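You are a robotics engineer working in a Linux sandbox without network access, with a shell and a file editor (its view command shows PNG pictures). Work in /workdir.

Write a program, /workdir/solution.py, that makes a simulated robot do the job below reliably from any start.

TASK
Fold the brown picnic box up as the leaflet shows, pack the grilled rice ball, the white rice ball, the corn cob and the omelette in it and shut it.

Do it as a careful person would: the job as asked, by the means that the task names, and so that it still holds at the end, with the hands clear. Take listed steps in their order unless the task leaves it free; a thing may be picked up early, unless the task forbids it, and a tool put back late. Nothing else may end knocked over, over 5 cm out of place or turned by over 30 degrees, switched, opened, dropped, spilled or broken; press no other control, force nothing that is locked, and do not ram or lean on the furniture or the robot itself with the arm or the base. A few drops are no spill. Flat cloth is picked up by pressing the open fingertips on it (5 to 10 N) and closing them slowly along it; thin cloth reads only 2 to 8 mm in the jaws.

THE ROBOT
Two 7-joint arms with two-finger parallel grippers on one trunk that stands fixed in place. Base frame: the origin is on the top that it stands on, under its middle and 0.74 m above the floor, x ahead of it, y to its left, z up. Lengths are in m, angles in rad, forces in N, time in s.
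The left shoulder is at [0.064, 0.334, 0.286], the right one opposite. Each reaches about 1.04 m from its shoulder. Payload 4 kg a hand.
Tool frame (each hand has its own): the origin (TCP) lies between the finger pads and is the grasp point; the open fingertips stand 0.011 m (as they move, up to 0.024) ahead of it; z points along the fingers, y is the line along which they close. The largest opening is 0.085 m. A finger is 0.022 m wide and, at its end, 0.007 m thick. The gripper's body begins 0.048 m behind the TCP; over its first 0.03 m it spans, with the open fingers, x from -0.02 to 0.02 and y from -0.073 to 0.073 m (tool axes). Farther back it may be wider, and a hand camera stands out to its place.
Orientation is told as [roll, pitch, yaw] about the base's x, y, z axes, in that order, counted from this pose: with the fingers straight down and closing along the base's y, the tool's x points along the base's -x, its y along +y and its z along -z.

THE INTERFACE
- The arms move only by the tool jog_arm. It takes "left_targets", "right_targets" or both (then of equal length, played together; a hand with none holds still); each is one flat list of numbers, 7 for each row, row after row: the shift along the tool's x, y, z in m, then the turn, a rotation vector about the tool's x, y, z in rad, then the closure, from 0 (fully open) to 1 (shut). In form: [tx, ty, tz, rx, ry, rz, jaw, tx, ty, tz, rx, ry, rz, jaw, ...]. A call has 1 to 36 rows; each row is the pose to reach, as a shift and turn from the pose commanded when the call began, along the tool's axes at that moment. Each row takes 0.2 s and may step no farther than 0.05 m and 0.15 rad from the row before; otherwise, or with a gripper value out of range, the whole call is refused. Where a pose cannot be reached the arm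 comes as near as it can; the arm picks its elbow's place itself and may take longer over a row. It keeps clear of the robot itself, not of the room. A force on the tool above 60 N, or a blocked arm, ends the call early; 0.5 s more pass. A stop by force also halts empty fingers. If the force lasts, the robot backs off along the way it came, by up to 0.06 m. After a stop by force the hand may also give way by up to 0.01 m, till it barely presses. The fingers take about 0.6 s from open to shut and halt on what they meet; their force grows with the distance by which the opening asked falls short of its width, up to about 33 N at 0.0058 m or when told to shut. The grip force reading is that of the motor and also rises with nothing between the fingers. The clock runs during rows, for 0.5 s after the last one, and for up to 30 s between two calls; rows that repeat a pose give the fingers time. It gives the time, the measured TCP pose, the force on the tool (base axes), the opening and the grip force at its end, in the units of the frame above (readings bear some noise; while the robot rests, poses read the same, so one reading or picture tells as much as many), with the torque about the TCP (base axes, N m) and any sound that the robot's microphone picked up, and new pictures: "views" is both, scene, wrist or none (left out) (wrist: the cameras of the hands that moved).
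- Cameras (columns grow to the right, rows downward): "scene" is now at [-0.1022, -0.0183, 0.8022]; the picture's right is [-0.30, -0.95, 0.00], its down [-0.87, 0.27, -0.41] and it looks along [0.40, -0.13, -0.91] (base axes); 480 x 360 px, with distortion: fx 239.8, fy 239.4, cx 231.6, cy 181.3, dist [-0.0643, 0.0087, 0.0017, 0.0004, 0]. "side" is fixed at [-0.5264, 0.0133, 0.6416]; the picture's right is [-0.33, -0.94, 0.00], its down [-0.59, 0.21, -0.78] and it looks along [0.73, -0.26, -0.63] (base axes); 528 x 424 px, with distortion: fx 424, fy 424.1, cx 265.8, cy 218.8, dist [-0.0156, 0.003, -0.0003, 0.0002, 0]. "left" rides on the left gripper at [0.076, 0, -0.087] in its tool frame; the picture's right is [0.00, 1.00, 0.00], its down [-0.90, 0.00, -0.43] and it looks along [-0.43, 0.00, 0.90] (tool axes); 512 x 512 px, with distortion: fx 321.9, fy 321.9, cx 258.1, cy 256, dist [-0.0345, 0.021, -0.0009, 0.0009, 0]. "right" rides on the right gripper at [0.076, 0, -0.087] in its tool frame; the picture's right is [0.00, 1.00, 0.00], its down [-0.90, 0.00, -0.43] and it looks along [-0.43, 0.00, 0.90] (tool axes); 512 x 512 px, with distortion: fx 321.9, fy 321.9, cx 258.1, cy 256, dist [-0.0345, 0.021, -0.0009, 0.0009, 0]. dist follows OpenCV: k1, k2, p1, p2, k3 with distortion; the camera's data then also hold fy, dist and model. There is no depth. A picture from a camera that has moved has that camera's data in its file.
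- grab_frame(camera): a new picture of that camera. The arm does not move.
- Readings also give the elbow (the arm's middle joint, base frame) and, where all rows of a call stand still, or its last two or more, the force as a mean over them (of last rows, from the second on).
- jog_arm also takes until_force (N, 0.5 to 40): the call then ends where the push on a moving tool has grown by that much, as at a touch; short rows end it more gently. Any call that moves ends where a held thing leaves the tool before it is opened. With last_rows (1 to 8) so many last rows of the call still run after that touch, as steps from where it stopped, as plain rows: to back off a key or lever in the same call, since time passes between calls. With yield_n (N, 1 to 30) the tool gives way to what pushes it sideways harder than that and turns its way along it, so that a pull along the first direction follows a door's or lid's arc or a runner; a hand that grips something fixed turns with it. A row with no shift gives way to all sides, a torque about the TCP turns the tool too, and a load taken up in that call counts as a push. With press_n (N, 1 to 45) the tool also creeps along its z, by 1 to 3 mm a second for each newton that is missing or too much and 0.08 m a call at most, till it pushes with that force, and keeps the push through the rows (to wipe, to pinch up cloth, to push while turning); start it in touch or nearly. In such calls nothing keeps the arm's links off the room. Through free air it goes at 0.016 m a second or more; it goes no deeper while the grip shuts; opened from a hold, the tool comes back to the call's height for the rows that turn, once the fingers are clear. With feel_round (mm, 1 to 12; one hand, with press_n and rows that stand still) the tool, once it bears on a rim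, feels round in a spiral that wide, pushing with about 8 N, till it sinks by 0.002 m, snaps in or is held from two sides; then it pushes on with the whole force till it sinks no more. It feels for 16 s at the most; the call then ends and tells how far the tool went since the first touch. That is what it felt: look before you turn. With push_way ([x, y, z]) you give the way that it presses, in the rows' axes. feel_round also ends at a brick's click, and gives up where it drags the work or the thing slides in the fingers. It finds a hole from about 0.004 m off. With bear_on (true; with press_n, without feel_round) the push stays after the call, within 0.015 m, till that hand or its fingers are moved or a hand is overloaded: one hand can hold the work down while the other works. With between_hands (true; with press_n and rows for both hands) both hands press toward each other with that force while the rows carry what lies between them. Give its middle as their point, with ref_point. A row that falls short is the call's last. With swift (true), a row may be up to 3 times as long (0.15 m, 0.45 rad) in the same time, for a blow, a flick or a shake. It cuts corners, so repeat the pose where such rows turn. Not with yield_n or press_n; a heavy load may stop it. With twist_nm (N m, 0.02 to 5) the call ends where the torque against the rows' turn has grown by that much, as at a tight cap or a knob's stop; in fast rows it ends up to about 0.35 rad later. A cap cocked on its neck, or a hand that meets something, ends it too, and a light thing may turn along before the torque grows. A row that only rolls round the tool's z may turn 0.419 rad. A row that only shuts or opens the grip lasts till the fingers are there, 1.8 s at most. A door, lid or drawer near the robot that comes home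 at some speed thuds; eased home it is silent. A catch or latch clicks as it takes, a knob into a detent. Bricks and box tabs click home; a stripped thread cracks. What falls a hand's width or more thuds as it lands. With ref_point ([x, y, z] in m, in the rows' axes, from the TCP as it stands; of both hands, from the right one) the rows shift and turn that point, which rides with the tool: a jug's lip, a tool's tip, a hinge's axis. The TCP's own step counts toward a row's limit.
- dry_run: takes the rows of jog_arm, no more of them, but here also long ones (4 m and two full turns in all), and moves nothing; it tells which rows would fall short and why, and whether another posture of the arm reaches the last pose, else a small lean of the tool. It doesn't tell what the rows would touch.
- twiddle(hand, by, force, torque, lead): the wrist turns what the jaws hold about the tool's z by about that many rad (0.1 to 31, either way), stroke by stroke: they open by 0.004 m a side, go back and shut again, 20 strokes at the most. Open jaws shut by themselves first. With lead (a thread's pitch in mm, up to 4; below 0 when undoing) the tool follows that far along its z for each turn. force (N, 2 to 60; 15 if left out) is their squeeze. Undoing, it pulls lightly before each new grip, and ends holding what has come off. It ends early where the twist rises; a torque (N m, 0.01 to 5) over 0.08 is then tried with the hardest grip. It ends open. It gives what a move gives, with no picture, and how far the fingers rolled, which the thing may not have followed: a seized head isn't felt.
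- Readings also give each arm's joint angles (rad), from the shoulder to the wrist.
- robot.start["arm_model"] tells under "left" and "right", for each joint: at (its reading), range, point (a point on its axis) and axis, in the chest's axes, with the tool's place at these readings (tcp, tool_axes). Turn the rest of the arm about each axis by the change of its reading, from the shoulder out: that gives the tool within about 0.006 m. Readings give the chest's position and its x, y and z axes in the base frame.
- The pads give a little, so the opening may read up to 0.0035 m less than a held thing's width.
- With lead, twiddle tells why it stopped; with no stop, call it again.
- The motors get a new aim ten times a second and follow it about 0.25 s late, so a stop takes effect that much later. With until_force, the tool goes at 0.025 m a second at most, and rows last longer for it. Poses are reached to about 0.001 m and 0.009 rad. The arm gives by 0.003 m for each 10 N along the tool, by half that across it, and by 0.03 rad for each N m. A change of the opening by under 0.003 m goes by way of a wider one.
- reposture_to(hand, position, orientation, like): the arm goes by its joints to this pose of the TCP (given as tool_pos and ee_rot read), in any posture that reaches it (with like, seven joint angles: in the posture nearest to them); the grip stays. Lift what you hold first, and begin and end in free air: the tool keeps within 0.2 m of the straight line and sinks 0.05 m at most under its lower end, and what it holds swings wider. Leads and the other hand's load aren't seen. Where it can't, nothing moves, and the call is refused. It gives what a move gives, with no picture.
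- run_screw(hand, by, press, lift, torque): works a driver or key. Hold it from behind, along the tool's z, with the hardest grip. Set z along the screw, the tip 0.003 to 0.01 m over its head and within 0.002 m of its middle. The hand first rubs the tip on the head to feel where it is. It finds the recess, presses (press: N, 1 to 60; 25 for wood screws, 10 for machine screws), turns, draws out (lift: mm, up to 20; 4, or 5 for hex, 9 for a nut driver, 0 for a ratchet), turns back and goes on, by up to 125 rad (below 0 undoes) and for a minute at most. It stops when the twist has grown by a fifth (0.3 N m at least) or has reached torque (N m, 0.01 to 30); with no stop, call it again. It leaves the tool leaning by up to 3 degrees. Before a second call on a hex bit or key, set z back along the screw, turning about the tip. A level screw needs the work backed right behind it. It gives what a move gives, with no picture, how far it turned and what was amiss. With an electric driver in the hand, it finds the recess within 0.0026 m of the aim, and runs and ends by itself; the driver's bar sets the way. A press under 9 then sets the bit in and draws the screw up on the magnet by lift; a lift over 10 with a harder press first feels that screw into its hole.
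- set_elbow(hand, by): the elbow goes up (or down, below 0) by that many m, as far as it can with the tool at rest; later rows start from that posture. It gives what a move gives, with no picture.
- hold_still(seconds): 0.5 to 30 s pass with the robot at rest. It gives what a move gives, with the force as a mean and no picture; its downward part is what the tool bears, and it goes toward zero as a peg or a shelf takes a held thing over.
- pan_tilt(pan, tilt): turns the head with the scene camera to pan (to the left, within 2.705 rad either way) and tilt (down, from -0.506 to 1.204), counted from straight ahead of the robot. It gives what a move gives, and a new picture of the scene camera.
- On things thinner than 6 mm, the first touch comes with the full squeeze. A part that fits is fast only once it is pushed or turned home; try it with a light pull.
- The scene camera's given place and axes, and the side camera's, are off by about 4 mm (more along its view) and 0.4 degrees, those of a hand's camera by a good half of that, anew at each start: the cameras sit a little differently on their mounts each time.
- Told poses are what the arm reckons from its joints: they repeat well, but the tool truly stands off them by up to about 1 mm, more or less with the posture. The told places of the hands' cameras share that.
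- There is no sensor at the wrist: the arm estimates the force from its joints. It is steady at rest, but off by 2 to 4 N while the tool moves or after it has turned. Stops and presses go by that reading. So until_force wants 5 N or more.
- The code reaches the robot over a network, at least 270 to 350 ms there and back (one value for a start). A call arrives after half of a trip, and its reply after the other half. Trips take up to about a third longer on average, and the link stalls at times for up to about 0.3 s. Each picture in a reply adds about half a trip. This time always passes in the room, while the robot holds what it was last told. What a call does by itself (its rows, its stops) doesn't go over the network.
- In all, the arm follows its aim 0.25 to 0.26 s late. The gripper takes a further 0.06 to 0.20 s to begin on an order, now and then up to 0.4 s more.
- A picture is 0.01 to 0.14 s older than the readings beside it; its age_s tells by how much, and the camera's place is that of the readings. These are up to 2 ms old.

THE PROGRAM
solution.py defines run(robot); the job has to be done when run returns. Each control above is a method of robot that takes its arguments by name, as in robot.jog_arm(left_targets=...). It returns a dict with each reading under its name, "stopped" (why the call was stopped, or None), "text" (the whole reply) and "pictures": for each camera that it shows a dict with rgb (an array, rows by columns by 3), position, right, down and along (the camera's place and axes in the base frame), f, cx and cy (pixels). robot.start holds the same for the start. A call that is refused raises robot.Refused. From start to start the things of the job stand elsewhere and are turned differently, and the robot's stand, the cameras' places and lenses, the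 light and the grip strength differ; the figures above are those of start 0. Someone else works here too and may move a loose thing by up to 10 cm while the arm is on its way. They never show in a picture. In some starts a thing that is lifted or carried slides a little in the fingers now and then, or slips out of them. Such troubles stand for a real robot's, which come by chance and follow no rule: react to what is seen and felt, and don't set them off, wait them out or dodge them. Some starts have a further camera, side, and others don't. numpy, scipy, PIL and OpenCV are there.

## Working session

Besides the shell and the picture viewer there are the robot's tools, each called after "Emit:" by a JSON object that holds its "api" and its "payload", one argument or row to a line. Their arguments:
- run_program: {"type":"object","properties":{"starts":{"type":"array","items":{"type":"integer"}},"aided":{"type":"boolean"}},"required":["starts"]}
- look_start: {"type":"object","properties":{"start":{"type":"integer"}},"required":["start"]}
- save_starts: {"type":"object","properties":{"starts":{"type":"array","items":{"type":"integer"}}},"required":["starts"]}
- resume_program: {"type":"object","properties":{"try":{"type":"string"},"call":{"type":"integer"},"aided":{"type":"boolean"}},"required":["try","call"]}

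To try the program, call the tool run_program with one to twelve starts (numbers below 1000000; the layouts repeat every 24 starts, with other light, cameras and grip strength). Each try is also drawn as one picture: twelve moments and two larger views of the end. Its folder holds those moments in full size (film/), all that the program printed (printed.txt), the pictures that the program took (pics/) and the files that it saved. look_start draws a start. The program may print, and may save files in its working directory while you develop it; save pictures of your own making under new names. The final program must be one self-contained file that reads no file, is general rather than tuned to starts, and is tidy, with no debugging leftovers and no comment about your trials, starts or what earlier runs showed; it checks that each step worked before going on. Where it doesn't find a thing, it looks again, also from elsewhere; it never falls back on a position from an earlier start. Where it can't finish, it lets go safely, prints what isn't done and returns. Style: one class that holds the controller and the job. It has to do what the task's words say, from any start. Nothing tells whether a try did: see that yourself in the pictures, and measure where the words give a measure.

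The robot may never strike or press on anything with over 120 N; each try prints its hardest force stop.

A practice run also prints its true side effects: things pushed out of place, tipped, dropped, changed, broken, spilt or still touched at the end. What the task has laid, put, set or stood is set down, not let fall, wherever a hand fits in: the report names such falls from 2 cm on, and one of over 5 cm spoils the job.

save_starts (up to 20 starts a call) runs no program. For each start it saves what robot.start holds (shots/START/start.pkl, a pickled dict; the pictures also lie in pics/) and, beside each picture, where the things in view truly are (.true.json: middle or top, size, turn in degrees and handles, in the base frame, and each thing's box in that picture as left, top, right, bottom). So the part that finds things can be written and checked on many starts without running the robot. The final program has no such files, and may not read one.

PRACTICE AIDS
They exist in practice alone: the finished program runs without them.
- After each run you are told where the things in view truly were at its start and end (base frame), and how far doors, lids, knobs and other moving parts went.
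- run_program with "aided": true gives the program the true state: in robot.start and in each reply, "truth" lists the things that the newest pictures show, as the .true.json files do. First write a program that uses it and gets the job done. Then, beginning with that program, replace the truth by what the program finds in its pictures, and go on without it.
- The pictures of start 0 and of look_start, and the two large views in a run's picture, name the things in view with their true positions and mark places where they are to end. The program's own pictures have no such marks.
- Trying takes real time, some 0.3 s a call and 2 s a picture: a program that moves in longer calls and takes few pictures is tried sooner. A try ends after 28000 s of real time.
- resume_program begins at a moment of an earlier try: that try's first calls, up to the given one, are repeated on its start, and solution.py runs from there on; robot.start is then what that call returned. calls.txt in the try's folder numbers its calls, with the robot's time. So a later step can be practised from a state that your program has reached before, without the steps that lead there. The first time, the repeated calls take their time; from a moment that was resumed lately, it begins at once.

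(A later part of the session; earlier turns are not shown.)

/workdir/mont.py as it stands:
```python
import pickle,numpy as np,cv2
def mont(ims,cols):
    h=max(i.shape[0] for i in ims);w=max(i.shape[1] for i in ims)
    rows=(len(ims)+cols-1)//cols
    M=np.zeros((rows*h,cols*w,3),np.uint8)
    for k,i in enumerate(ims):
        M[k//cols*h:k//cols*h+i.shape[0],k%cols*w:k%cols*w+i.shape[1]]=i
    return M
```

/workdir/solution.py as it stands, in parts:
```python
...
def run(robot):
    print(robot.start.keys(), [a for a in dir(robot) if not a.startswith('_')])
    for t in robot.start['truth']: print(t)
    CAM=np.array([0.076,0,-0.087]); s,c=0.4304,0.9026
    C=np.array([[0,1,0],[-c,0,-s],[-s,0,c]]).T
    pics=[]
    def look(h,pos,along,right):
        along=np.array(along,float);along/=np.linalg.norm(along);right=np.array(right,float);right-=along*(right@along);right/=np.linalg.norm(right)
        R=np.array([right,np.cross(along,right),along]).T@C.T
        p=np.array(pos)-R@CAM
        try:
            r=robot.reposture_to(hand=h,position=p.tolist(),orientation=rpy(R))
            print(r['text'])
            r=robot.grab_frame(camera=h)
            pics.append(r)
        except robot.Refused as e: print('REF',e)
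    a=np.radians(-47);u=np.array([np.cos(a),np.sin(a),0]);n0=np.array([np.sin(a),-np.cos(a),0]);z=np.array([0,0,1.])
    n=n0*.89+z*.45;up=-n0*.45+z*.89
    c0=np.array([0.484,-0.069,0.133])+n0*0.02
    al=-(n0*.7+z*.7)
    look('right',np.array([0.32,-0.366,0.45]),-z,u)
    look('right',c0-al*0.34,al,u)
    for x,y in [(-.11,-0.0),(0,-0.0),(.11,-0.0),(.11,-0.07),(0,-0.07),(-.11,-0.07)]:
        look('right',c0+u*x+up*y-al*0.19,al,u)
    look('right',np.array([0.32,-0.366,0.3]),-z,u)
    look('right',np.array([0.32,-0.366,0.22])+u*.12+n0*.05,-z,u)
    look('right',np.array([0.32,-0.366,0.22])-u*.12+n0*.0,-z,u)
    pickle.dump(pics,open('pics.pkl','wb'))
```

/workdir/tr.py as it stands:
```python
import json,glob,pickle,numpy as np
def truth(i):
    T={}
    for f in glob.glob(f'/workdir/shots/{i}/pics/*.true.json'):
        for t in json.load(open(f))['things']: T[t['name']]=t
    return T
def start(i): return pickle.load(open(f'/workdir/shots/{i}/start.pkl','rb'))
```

View /workdir/v/a.png

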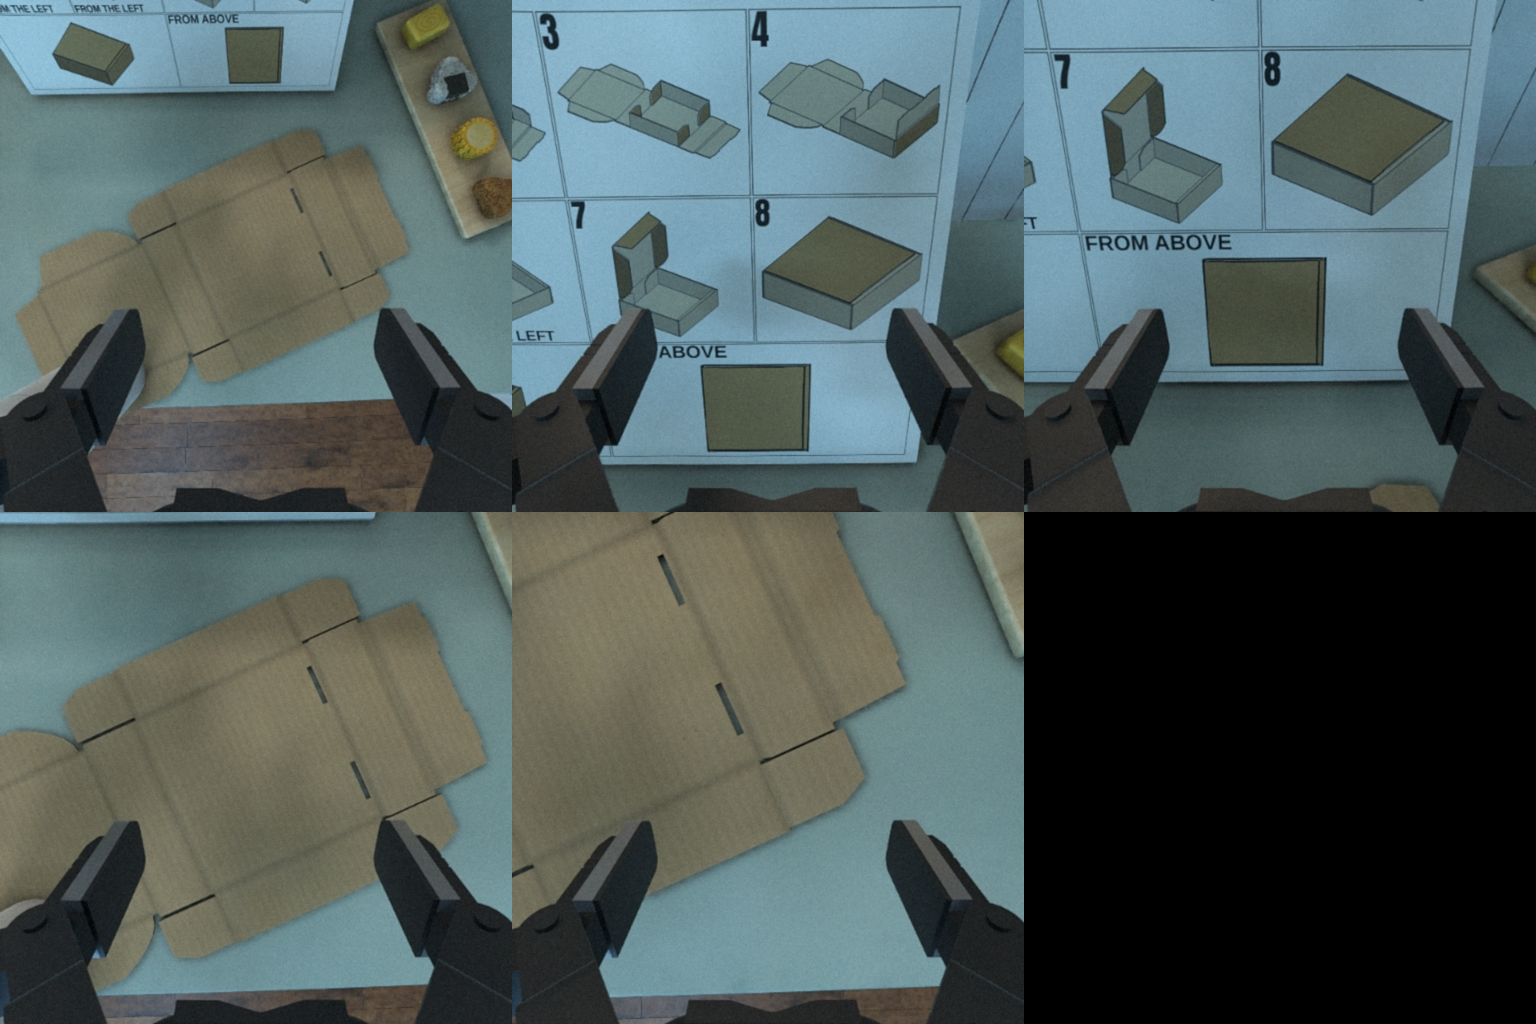

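View /workdir/runs/003_start5/film.png

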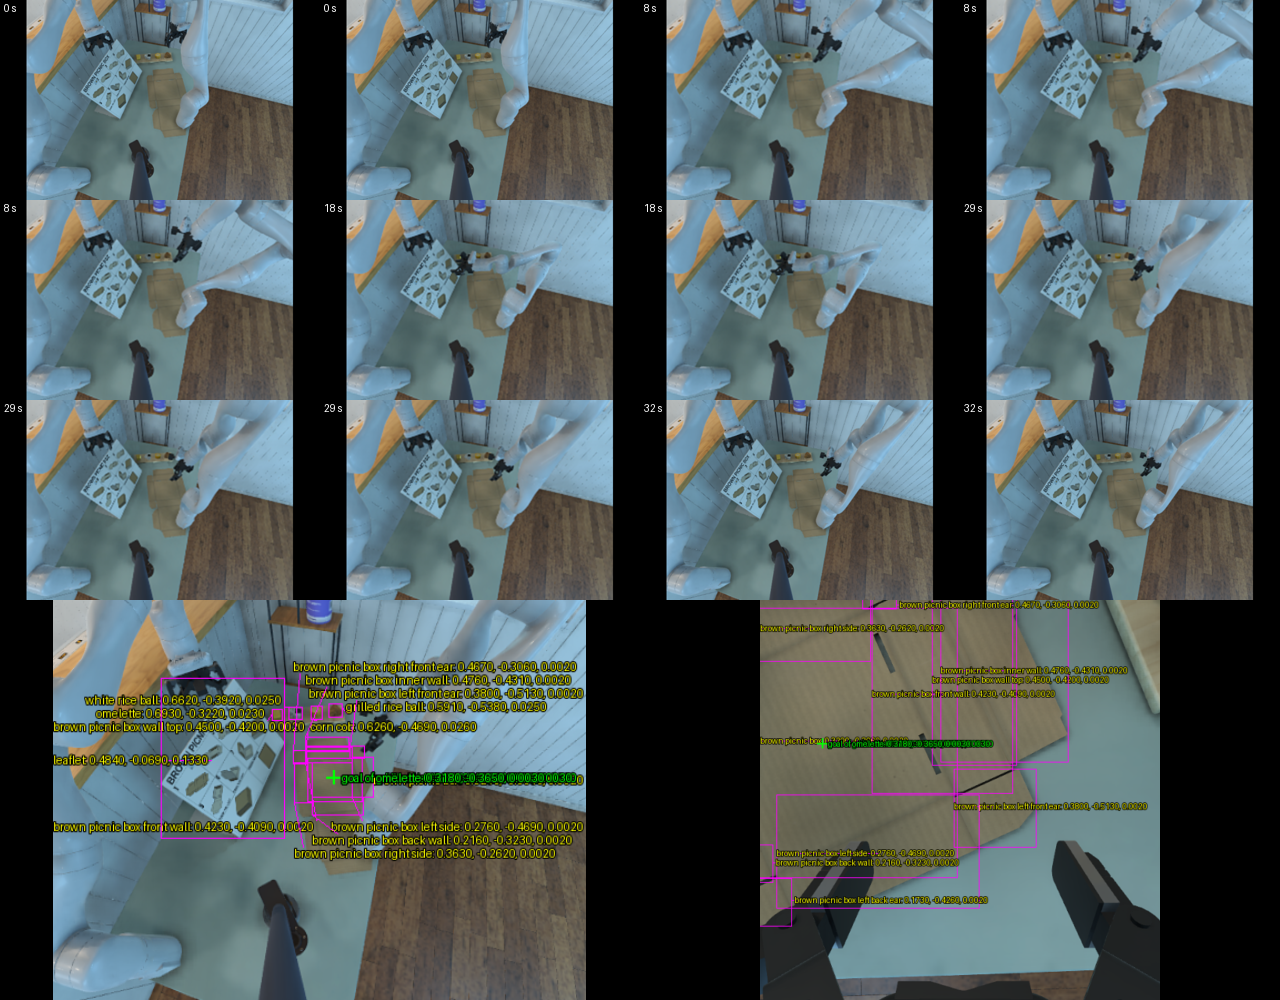

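```bash
cd /workdir && python3 - <<'E'
s=open('solution.py').read()
i=s.index("    a=np.radians(-47)")
s=s[:i].replace("            print(r['text'])\n","").replace("    for t in robot.start['truth']: print(t)\n","")+'''    T={t['name']:t for t in robot.start['truth']}
    a=np.radians(T['leaflet']['yaw']);u=np.array([np.cos(a),np.sin(a),0]);n0=np.array([np.sin(a),-np.cos(a),0]);z=np.array([0,0,1.])
    n=n0*.89+z*.45;up=-n0*.45+z*.89
    c0=np.array(T['leaflet']['centre'])+n0*0.02
    al=-(n0*.7+z*.7)
    for x,y in [(-.1,0.03),(-.1,-0.03),(0.1,0.03)]:
        look('right',c0+u*x+up*y-al*0.17,al,-u)
    b=T['brown picnic box']
    look('right',np.array(b['centre'])+z*0.3,-z-u*.6,n0)
    for t in robot.grab_frame(camera='scene')['truth']+pics[-1]['truth']:
        if 'lid' in t['name'] or 'back' in t['name']: print(t)
    pickle.dump(pics,open('pics.pkl','wb'))
'''
open('solution.py','w').write(s)
E
python3 -c "
from tr import *
acc={}
for i in range(40):
    T=truth(i);b=T['brown picnic box']
    P=[t for t in T.values() if 'pivot' in t]
    c=np.array(b['centre'][:2])
    a=np.radians(b['yaw'])
    ds=[(np.array(t['centre'][:2])-c)*(1 if t['name'].endswith(('lid','back wall','flap')) else -1) for t in P if t['name'].endswith(('wall','top','lid','flap'))]
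    if ds: d=np.sum(ds,0);a=np.arctan2(d[1],d[0])-np.pi/2
    R=np.array([[np.cos(a),np.sin(a)],[-np.sin(a),np.cos(a)]])
    f=lambda p:R@(np.array(p[:2])-c)
    for t in P: acc.setdefault(t['name'],[]).append(np.r_[f(t['centre']),f(t['pivot']),f(t.get('handles',[c])[0]),R@t['axis'][:2],t['shut_open'][0]/1000])
np.set_printoptions(suppress=True,linewidth=200)
for k,v in sorted(acc.items()): print(k[17:],len(v),np.round(np.mean(v,0)*1000,1))
"
```

```text
back wall 6 [ -0.1 112.2   0.1  86.7   0.    0.  999.5   3.4  90. ]
front wall 25 [   0.  -112.3    0.   -86.6    0.     0.  -999.5    0.3   90. ]
inner wall 29 [  -0.  -169.5   -0.1 -144.5    0.1 -186.7 -999.3    0.1   90. ]
left back ear 5 [-112.1  111.8 -113.1   83.5 -101.7  134.   999.7   -0.1   90. ]
left front ear 20 [-112.1 -112.5 -112.9  -83.3 -101.6 -135.3 -999.9   -0.3   90. ]
left lid wing 2 [-102.1  222.4  -82.2  219.4 -116.5  234.1   -0.1 1001.2   90. ]
left side 11 [-112.3   -0.   -86.7    0.2    0.     0.    -0.4 1000.2   90. ]
lid 5 [ -0.  219.3  -0.2 137.5   0.    0.  999.    0.4  90. ]
lid flap 1 [   0.2  321.4    0.2  300.4    1.   335.4 1001.2   -0.6   90. ]
right back ear 23 [112.  111.7 112.7  83.1 107.5 133.8 999.    0.9  90. ]
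right front ear 29 [ 112.1 -112.5  112.9  -83.3  107.8 -135.3 -999.1   -0.    90. ]
right lid wing 11 [ 101.3  222.8   81.6  219.6  116.5  234.6    2.7 -999.3   90. ]
right side 29 [ 112.3    0.    86.6   -0.1    0.     0.     0.2 -999.4   90. ]
wall top 27 [  -0.  -141.2    0.  -137.7    0.     0.  -999.3    0.1   90. ]
```

Emit:
{"api": "run_program", "payload": {
  "starts": [11],
  "aided": true
}}

```text
start 11: the program ran to its end; ended at 21 s after 7 calls; force stops 0; side effects: none; picture: runs/004_start11/film.png
truly, at the start (base frame, m): brown picnic box middle [0.149, 0.112, 0.002], turned 1.0 degrees; grilled rice ball middle [0.156, -0.191, 0.025], turned -44.0 degrees; brown picnic box inside top [0.149, 0.114, 0.003], turned 1.0 degrees; white rice ball middle [0.313, -0.15, 0.025], turned -82.0 degrees; corn cob middle [0.231, -0.173, 0.026], turned -74.0 degrees; omelette middle [0.387, -0.129, 0.023], turned -68.0 degrees; leaflet middle [0.411, 0.271, 0.133], turned -81.0 degrees; purple wipes tub middle [0.34, -0.56, 0.286], turned 160.0 degrees; brown picnic box right side middle [0.262, 0.114, 0.002], turned to 0.0 degrees (shut 90.0, open 0.0); brown picnic box right back ear middle [0.26, 0.226, 0.002], turned to 0.0 degrees (shut 90.0, open 0.0); brown picnic box right front ear middle [0.263, 0.002, 0.002], turned to -0.0 degrees (shut 90.0, open 0.0); brown picnic box right lid wing middle [0.247, 0.336, 0.002], turned to 0.0 degrees (shut 90.0, open 0.0); pale serving board middle [0.269, -0.162, 0.006], turned -74.0 degrees; brown picnic box back wall middle [0.148, 0.224, 0.002], turned to -0.0 degrees (shut 90.0, open 0.0)
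truly, at the end (base frame, m): brown picnic box middle [0.149, 0.112, 0.002], turned 1.0 degrees; grilled rice ball middle [0.156, -0.191, 0.025], turned -44.0 degrees; brown picnic box inside top [0.149, 0.114, 0.003], turned 1.0 degrees; white rice ball middle [0.313, -0.15, 0.025], turned -82.0 degrees; corn cob middle [0.231, -0.173, 0.026], turned -74.0 degrees; omelette middle [0.387, -0.129, 0.023], turned -68.0 degrees; brown picnic box back wall middle [0.148, 0.224, 0.002], turned to -0.0 degrees (shut 90.0, open 0.0); brown picnic box left back ear middle [0.036, 0.222, 0.002], turned to 0.0 degrees (shut 90.0, open 0.0); brown picnic box right back ear middle [0.26, 0.226, 0.002], turned to 0.0 degrees (shut 90.0, open 0.0); brown picnic box left side middle [0.037, 0.11, 0.002], turned to 0.0 degrees (shut 90.0, open 0.0); brown picnic box lid middle [0.146, 0.331, 0.002], turned to 0.0 degrees (shut 90.0, open 0.0); brown picnic box right side middle [0.262, 0.114, 0.002], turned to 0.0 degrees (shut 90.0, open 0.0); brown picnic box left lid wing middle [0.044, 0.333, 0.002], turned to 0.0 degrees (shut 90.0, open 0.0); brown picnic box right lid wing middle [0.247, 0.336, 0.002], turned to 0.0 degrees (shut 90.0, open 0.0); brown picnic box front wall middle [0.151, 0.0, 0.002], turned to -0.0 degrees (shut 90.0, open 0.0); brown picnic box left front ear middle [0.039, -0.002, 0.002], turned to -0.0 degrees (shut 90.0, open 0.0)
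truly, parts that move: brown picnic box right side turns from 90 (shut) to 0 (open) degrees: 0 at the start, 0 to 0 on the way, 0 at the end; brown picnic box right back ear turns from 90 (shut) to 0 (open) degrees: 0 at the start, 0 to 0 on the way, 0 at the end; brown picnic box right front ear turns from 90 (shut) to 0 (open) degrees: -0 at the start, -0 to -0 on the way, -0 at the end; brown picnic box right lid wing turns from 90 (shut) to 0 (open) degrees: 0 at the start, 0 to 0 on the way, 0 at the end; brown picnic box back wall turns from 90 (shut) to 0 (open) degrees: -0 at the start, -0 to -0 on the way, -0 at the end; brown picnic box front wall turns from 90 (shut) to 0 (open) degrees: -0 at the start, -0 to -0 on the way, -0 at the end; brown picnic box lid turns from 90 (shut) to 0 (open) degrees: 0 at the start, 0 to 0 on the way, 0 at the end; brown picnic box wall top turns from 90 (shut) to 0 (open) degrees: -0 at the start, -0 to -0 on the way, -0 at the end
re': [0.148, 0.224, 0.002], 'moves': 'turns', 'axis': [1.0, 0.02, 0.0], 'pivot': [0.148, 0.199, 0.002], 'now': -0.0, 'shut_open': [90.0, 0.0]}
{'name': 'brown picnic box left back ear', 'centre': [0.036, 0.222, 0.002], 'handles': [[0.045, 0.244, 0.002]], 'moves': 'turns', 'axis': [1.0, 0.02, 0.0], 'pivot': [0.035, 0.193, 0.002], 'now': 0.0, 'shut_open': [90.0, 0.0]}
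{'name': 'brown picnic box right back ear', 'centre': [0.26, 0.226, 0.002], 'handles': [[0.255, 0.248, 0.002]], 'moves': 'turns', 'axis': [1.0, 0.02, 0.0], 'pivot': [0.261, 0.197, 0.002], 'now': 0.0, 'shut_open': [90.0, 0.0]}
{'name': 'brown picnic box lid', 'centre': [0.146, 0.331, 0.002], 'moves': 'turns', 'axis': [1.0, 0.02, 0.0], 'pivot': [0.147, 0.25, 0.002], 'now': 0.0, 'shut_open': [90.0, 0.0]}
{'name': 'brown picnic box left lid wing', 'centre': [0.044, 0.333, 0.002], 'handles': [[0.028, 0.344, 0.002]], 'moves': 'turns', 'axis': [-0.02, 1.0, 0.0], 'pivot': [0.064, 0.33, 0.002], 'now': 0.0, 'shut_open': [90.0, 0.0]}
{'name': 'brown picnic box right lid wing', 'centre': [0.247, 0.336, 0.002], 'handles': [[0.262, 0.348, 0.002]], 'moves': 'turns', 'axis': [0.02, -1.0, 0.0], 'pivot': [0.228, 0.333, 0.002], 'now': 0.0, 'shut_open': [90.0, 0.0]}
{'name': 'brown picnic box back wall', 'centre': [0.148, 0.224, 0.002], 'moves': 'turns', 'axis': [1.0, 0.02, 0.0], 'pivot': [0.148, 0.199, 0.002], 'now': -0.0, 'shut_open': [90.0, 0.0]}
{'name': 'brown picnic box left back ear', 'centre': [0.036, 0.222, 0.002], 'handles': [[0.045, 0.244, 0.002]], 'moves': 'turns', 'axis': [1.0, 0.02, 0.0], 'pivot': [0.035, 0.193, 0.002], 'now': 0.0, 'shut_open': [90.0, 0.0]}
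{'name': 'brown picnic box right back ear', 'centre': [0.26, 0.226, 0.002], 'handles': [[0.255, 0.248, 0.002]], 'moves': 'turns', 'axis': [1.0, 0.02, 0.0], 'pivot': [0.261, 0.197, 0.002], 'now': 0.0, 'shut_open': [90.0, 0.0]}
{'name': 'brown picnic box lid', 'centre': [0.146, 0.331, 0.002], 'moves': 'turns', 'axis': [1.0, 0.02, 0.0], 'pivot': [0.147, 0.25, 0.002], 'now': 0.0, 'shut_open': [90.0, 0.0]}
{'name': 'brown picnic box left lid wing', 'centre': [0.044, 0.333, 0.002], 'handles': [[0.028, 0.344, 0.002]], 'moves': 'turns', 'axis': [-0.02, 1.0, 0.0], 'pivot': [0.064, 0.33, 0.002], 'now': 0.0, 'shut_open': [90.0, 0.0]}
{'name': 'brown picnic box right lid wing', 'centre': [0.247, 0.336, 0.002], 'handles': [[0.262, 0.348, 0.002]], 'moves': 'turns', 'axis': [0.02, -1.0, 0.0], 'pivot': [0.228, 0.333, 0.002], 'now': 0.0, 'shut_open': [90.0, 0.0]}
```

```bash
cd /workdir && python3 -c "
from mont import *
import glob
fs=sorted(glob.glob('runs/004_start11/pics/*right.png'))[1:]
print(fs)
fs+=['shots/1/pics/000_left.png','shots/4/pics/000_left.png','shots/18/pics/000_left.png','shots/13/pics/000_left.png']
cv2.imwrite('v/a.png',mont([cv2.imread(f) for f in fs],3))
"
```

```text
['runs/004_start11/pics/005_right.png', 'runs/004_start11/pics/007_right.png']
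```

View /workdir/v/a.png

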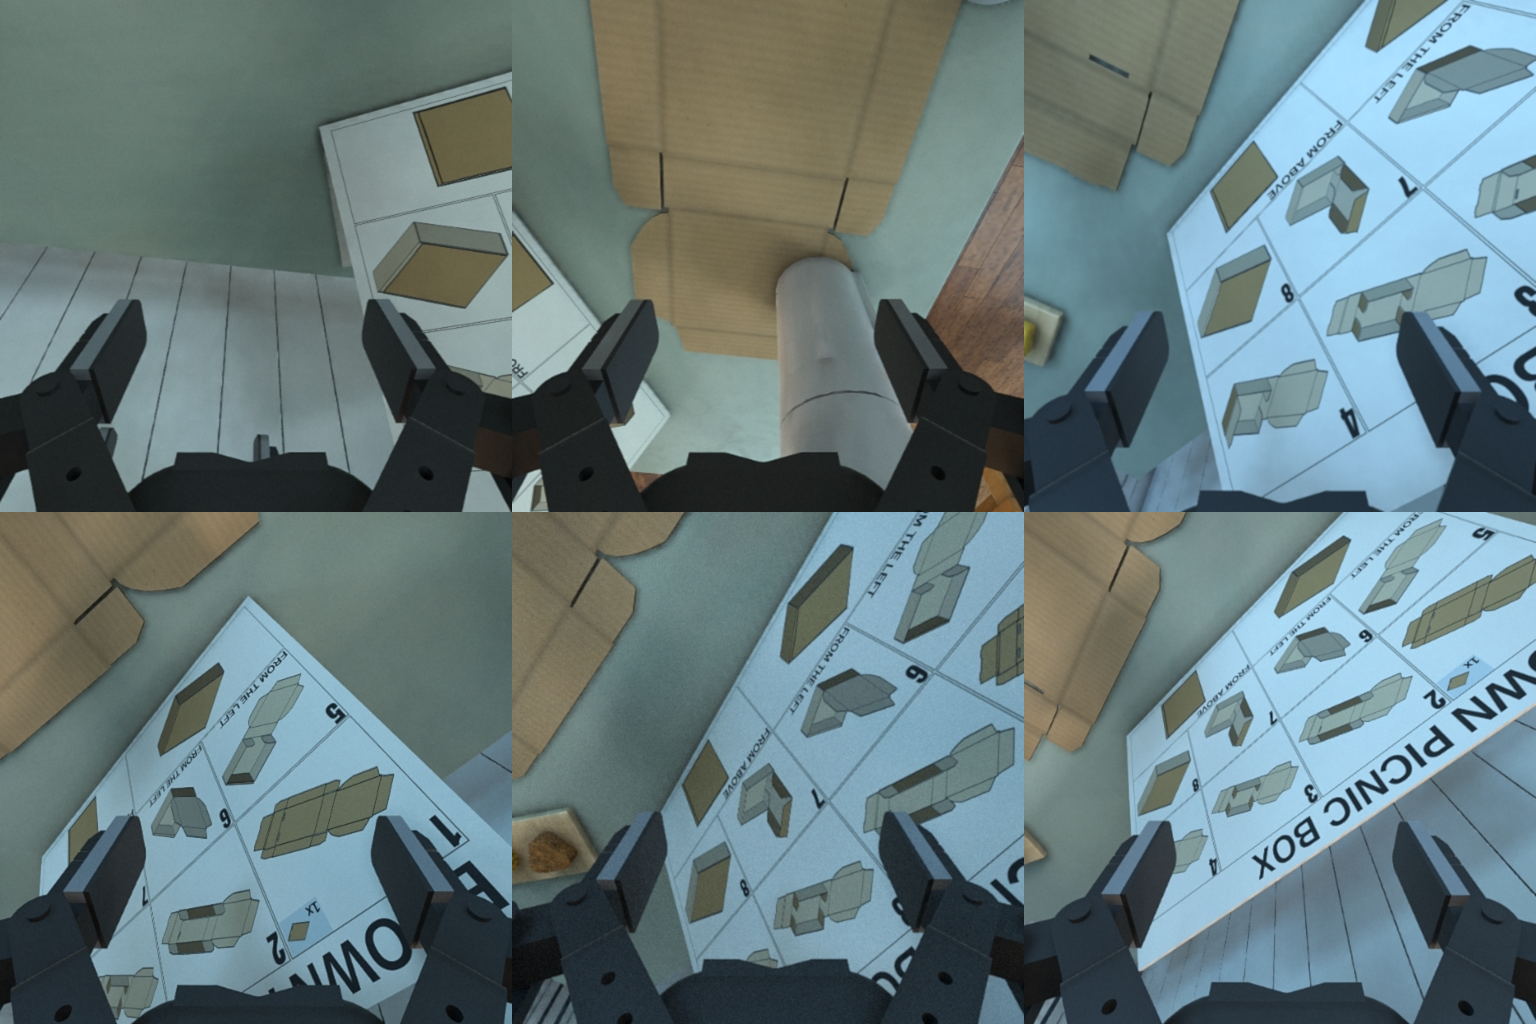

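```bash
cd /workdir && cat > cam.py <<'E'
import numpy as np,cv2
def project(p,X):
    X=np.asarray(X,float)-p['position']
    z=X@p['along'];x=X@p['right']/z;y=X@p['down']/z
    k1,k2,p1,p2,k3=p['dist'];r=x*x+y*y;g=1+k1*r+k2*r*r+k3*r**3
    u=(x*g+2*p1*x*y+p2*(r+2*x*x))*p['f']+p['cx'];v=(y*g+p1*(r+2*y*y)+2*p2*x*y)*p['fy']+p['cy']
    bad=(z<=0)|(r>3)
    return np.stack([np.where(bad,-1e4,u),np.where(bad,-1e4,v)],-1)
E
python3 -c "
from tr import *
from cam import *
from mont import *
ims=[]
for i in range(24):
    T=truth(i)
    if i<16: T={**truth(i+24),**T}
    t=T.get('purple wipes tub')
    if t is None: print(i,'no tub');continue
    a=np.radians(t['yaw']+155-41);R=np.array([[np.cos(a),-np.sin(a)],[np.sin(a),np.cos(a)]]);c=np.array(t['centre'][:2])
    s=0.0032
    u,v=np.meshgrid(np.arange(470)*s-1.55,0.42-np.arange(300)*s)
    P=np.stack([u,v],-1)@R.T+c
    st=start(i)
    p=st['pictures']['scene']
    m=project(p,np.dstack([P,0*u])).astype(np.float32)
    im=cv2.remap(p['rgb'][:,:,::-1],m,None,1)
    def px(q):
        q=(np.array(q[:2])-c)@R;return int((q[0]+1.55)/s),int((0.42-q[1])/s)
    for q,col in [([.06,.33],(0,0,255)),([.06,-.33],(0,255,0))]:
        cv2.circle(im,px(q),int(.046/s),col,2);cv2.circle(im,px(q),int(.245/s),col,1);cv2.circle(im,px(q),int(.72/s),col,1)
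    cv2.circle(im,px([0,0]),4,(255,0,0),-1);cv2.circle(im,px(p['position']),4,(255,255,0),-1)
    cv2.putText(im,str(i),(5,20),0,0.7,(0,0,255),2)
    ims.append(im)
    print(i,t['centre'],t['yaw'],st['head pan, tilt'],p['position'],st['chest position'],st['left_tool_pos'],st['right_tool_pos'],p['f'],st['pictures']['left']['f'])
cv2.imwrite('v/a.png',mont(ims,4))
"
```

```text
0 [0.778, -0.509, 0.286] -155.0 [-0.307, 1.143] [-0.1022 -0.0183  0.8022] [-0.0, -0.0, 0.2857] [0.3759, -0.0101, 0.342] [0.4152, -0.581, 0.3134] 239.8 321.9
1 [0.849, -0.58, 0.286] -155.0 [-0.668, 1.005] [-0.105  -0.0435  0.8113] [0.0001, 0.0, 0.2857] [0.3764, -0.0059, 0.26] [0.5018, -0.5296, 0.3119] 251.5 321.9
2 [0.778, -0.509, 0.286] -155.0 [-0.668, 1.166] [-0.1137 -0.0365  0.8008] [0.0001, -0.0001, 0.2858] [0.54, -0.0636, 0.2928] [0.4064, -0.5478, 0.3113] 226.8 321.9
3 [0.34, -0.56, 0.286] 160.0 [0.585, 1.201] [-0.113   0.0311  0.7988] [-0.0001, 0.0001, 0.2859] [0.526, 0.1358, 0.2767] [0.4668, -0.2781, 0.2827] 221.2 321.9
4 no tub
5 no tub
6 [-0.09, 0.91, 0.286] -20.0 [0.822, 1.016] [-0.1128  0.0508  0.8104] [0.0001, 0.0, 0.2857] [0.4476, 0.5154, 0.3203] [0.4519, 0.0852, 0.2499] 215.0 321.9
7 [0.34, -0.56, 0.286] 160.0 [-0.243, 1.201] [-0.1053 -0.0136  0.7988] [0.0001, -0.0, 0.2858] [0.3746, 0.0259, 0.2694] [0.4563, -0.4523, 0.2485] 265.8 321.9
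8 [0.778, -0.509, 0.286] -155.0 [-0.661, 1.042] [-0.1067 -0.0416  0.8086] [-0.0, -0.0001, 0.2859] [0.3734, -0.0424, 0.3371] [0.4418, -0.6091, 0.3031] 244.6 321.9
9 [0.368, 0.495, 0.286] -65.0 [0.012, 1.134] [-9.880e-02  7.000e-04  8.026e-01] [0.0001, 0.0001, 0.2859] [0.4753, 0.263, 0.2637] [0.4913, -0.2322, 0.3207] 241.9 321.9
10 [0.34, -0.56, 0.286] 160.0 [0.415, 1.201] [-0.1079  0.023   0.7974] [0.0, 0.0, 0.2859] [0.5433, -0.0067, 0.324] [0.4192, -0.4061, 0.3413] 215.1 321.9
11 [0.34, -0.56, 0.286] 160.0 [0.237, 1.175] [-0.1034  0.0136  0.8003] [-0.0001, 0.0002, 0.2857] [0.5232, 0.1449, 0.233] [0.4832, -0.3549, 0.2935] 253.2 321.9
12 [0.849, -0.58, 0.286] -155.0 [-0.571, 1.058] [-0.104  -0.036   0.8076] [0.0, -0.0002, 0.2859] [0.5366, -0.0839, 0.3003] [0.4575, -0.5363, 0.2755] 216.9 321.9
13 no tub
14 [0.34, -0.86, 0.286] 160.0 [-1.061, 1.176] [-0.1316 -0.0508  0.8001] [-0.0001, -0.0001, 0.2859] [0.5425, -0.0335, 0.3168] [0.3732, -0.5602, 0.2352] 270.0 321.9
15 no tub
16 [0.34, -0.56, 0.286] 160.0 [0.323, 1.082] [-0.0985  0.0205  0.806 ] [0.0, -0.0, 0.2859] [0.4513, 0.0854, 0.2743] [0.4563, -0.2951, 0.3405] 248.3 321.9
17 [0.34, -0.86, 0.286] 160.0 [-1.045, 1.07] [-0.1271 -0.0569  0.8067] [0.0001, 0.0, 0.2858] [0.5437, -0.0108, 0.2878] [0.382, -0.5808, 0.3126] 229.5 321.9
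18 no tub
19 [0.849, -0.58, 0.286] -155.0 [-0.34, 1.185] [-0.1058 -0.0191  0.7997] [0.0001, 0.0001, 0.2859] [0.3741, -0.0383, 0.3299] [0.4993, -0.5624, 0.2438] 233.8 321.9
20 no tub
21 no tub
22 [0.849, -0.58, 0.286] -155.0 [-0.787, 0.997] [-0.1102 -0.05    0.8117] [0.0, 0.0001, 0.2858] [0.3689, -0.0744, 0.3416] [0.4772, -0.5102, 0.3158] 266.0 321.9
23 no tub
```

View /workdir/v/a.png

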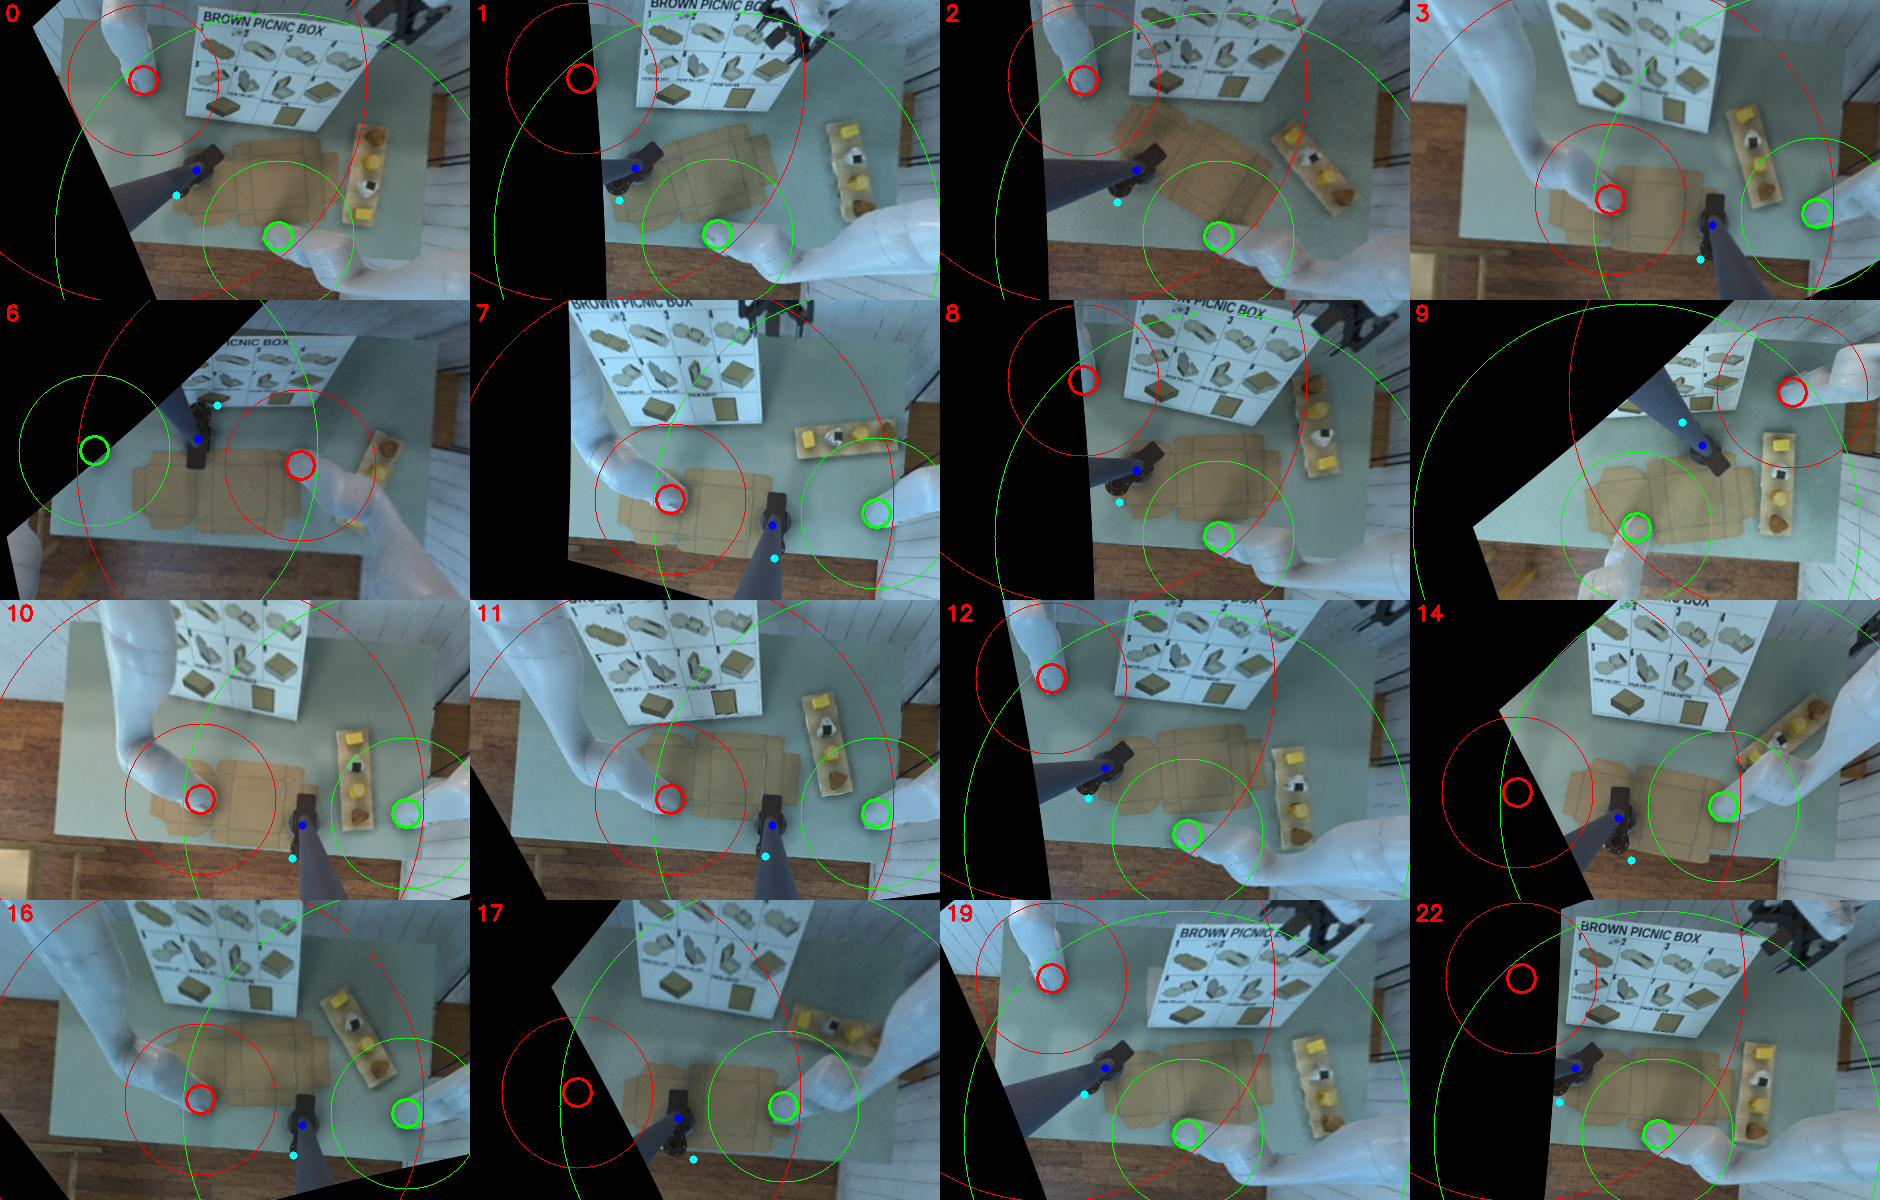

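```bash
cd /workdir
cat > xlib.py <<'E'
import numpy as np, cv2, pickle
from scipy.spatial.transform import Rotation as Ro
np.set_printoptions(precision=4,suppress=True,linewidth=200)
D=np.diag([-1.,1,-1]); Z=np.array([0,0,1.])
def rpy(R): return Ro.from_matrix(R@D).as_euler('xyz').tolist()
def rot(ax,deg): return Ro.from_euler(ax,deg,degrees=True).as_matrix()
def unit(v): v=np.array(v,float); return v/np.linalg.norm(v)
def tool(z,x):
    z=unit(z);x=np.array(x,float);x=unit(x-z*(x@z));return np.array([x,np.cross(z,x),z]).T
class X:
    def __init__(s,robot):
        s.r=robot;s.last=robot.start;s.T={};s.cmd={};s.jaw={}
        s.got(robot.start)
        for h in('left','right'):
            s.cmd[h]=s.pose(h);s.jaw[h]=float(np.clip(1-s.last[h+'_gripper_width']/.085,0,1))
            if s.jaw[h]>.9:s.jaw[h]=1
        s.frame()
    def frame(s):
        b=s.T.get('brown picnic box')
        if b: s.B=rot('z',b['yaw']);s.c=np.r_[b['centre'][:2],0]
    def got(s,r):
        if 'left_tool_pos' in r:s.last=r
        for t in r.get('truth',[]):s.T[t['name']]=t
        return r
    def pose(s,h): return np.array(s.last[h+'_tool_pos']),Ro.from_euler('xyz',s.last[h+'_ee_rot']).as_matrix()@D
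    def W(s,p,R,off=(0,0,.024)):
        R=s.B@R;return s.c+s.B@np.array(p,float)-R@np.array(off),R
    def rep(s,h,pose,**k):
        s.got(s.r.reposture_to(hand=h,position=pose[0].tolist(),orientation=rpy(pose[1]),**k));s.cmd[h]=s.pose(h)
    def go(s,h,poses,jaw=None,step=.03,say='',**k):
        if isinstance(poses,tuple):poses=[poses]
        if jaw is not None:s.jaw[h]=jaw
        L=[];p0,R0=s.cmd[h]
        for q in poses:
            p,R=q[:2]
            if len(q)>2:s.jaw[h]=q[2]
            w=Ro.from_matrix(R0.T@R).as_rotvec();n=max(1,int(np.ceil(max(np.linalg.norm(p-p0)/step,np.linalg.norm(w)/.13))))
            L+=[(p0+(p-p0)*i/n,R0@Ro.from_rotvec(w*i/n).as_matrix(),s.jaw[h]) for i in range(1,n+1)];p0,R0=p,R
        while L:
            C,L=L[:36],L[36:];p0,R0=s.cmd[h]
            rows=[float(v) for p,R,j in C for v in np.r_[R0.T@(p-p0),Ro.from_matrix(R0.T@R).as_rotvec(),j]]
            r=s.got(s.r.jog_arm(**{h+'_targets':rows},**k));s.cmd[h]=C[-1][:2]
            extra=[l for l in r['text'].split('\n') if not l.startswith(('clock','left_','right_','chest','head'))]
            if extra:print('   >',extra)
            if r['stopped'] or 'press_n' in k: s.cmd[h]=s.pose(h)
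            if r['stopped']:break
        if say:s.say(h,say)
        return r
    def say(s,h,t):
        p,R=s.pose(h)
        print(t,h[0],'t',s.last['clock'],'tip',np.round(s.B.T@(p+R[:,2]*.024-s.c)*1000,1),'err',np.round(s.B.T@(p-s.cmd[h][0])*1000,1),'F',np.round(s.B.T@s.last[h+'_ft_force'],1),'w',s.last[h+'_gripper_width'])
    def see(s,*cams):
        T={}
        for c in cams:
            for t in s.got(s.r.grab_frame(camera=c)).get('truth',[]):T[t['name']]=t
        print('   SEE',{''.join(w[0] for w in n.split()[3:]):t['now'] for n,t in T.items() if 'now' in t and abs(t['now'])>0},[(t['centre'],t['yaw'],t['tilt']) for n,t in T.items() if n=='brown picnic box'])
E
cat > e1.py <<'E'
def run(robot):
    x=X(robot)
    h='right' if x.c[1]>0 else 'left'
    R=tool(-Z,[1,0,0]) if 0 else tool(-Z,[0,-1 if h=='right' else 1,0])
    R=tool(-Z,[-1,0,0])
    x.go(h,x.cmd[h],jaw=1)
    x.rep(h,x.W([.125,0,.25],R))
    x.go(h,x.W([.125,0,.02],R),say='above')
    x.go(h,x.W([.125,0,-.01],R),until_force=6,say='touch')
    x.go(h,[x.cmd[h]]*5,press_n=10,say='press')
    for i in range(4):
        p,Q=x.cmd[h]
        x.go(h,(p+x.B@[.025,0,0],Q),step=.005,press_n=10,say='drag')
        x.see(h)
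    p,Q=x.cmd[h]
    x.go(h,(p+Z*.1,Q),say='up')
    x.see('scene',h)
E
cat xlib.py e1.py > solution.py
```

```text
(no output)
```

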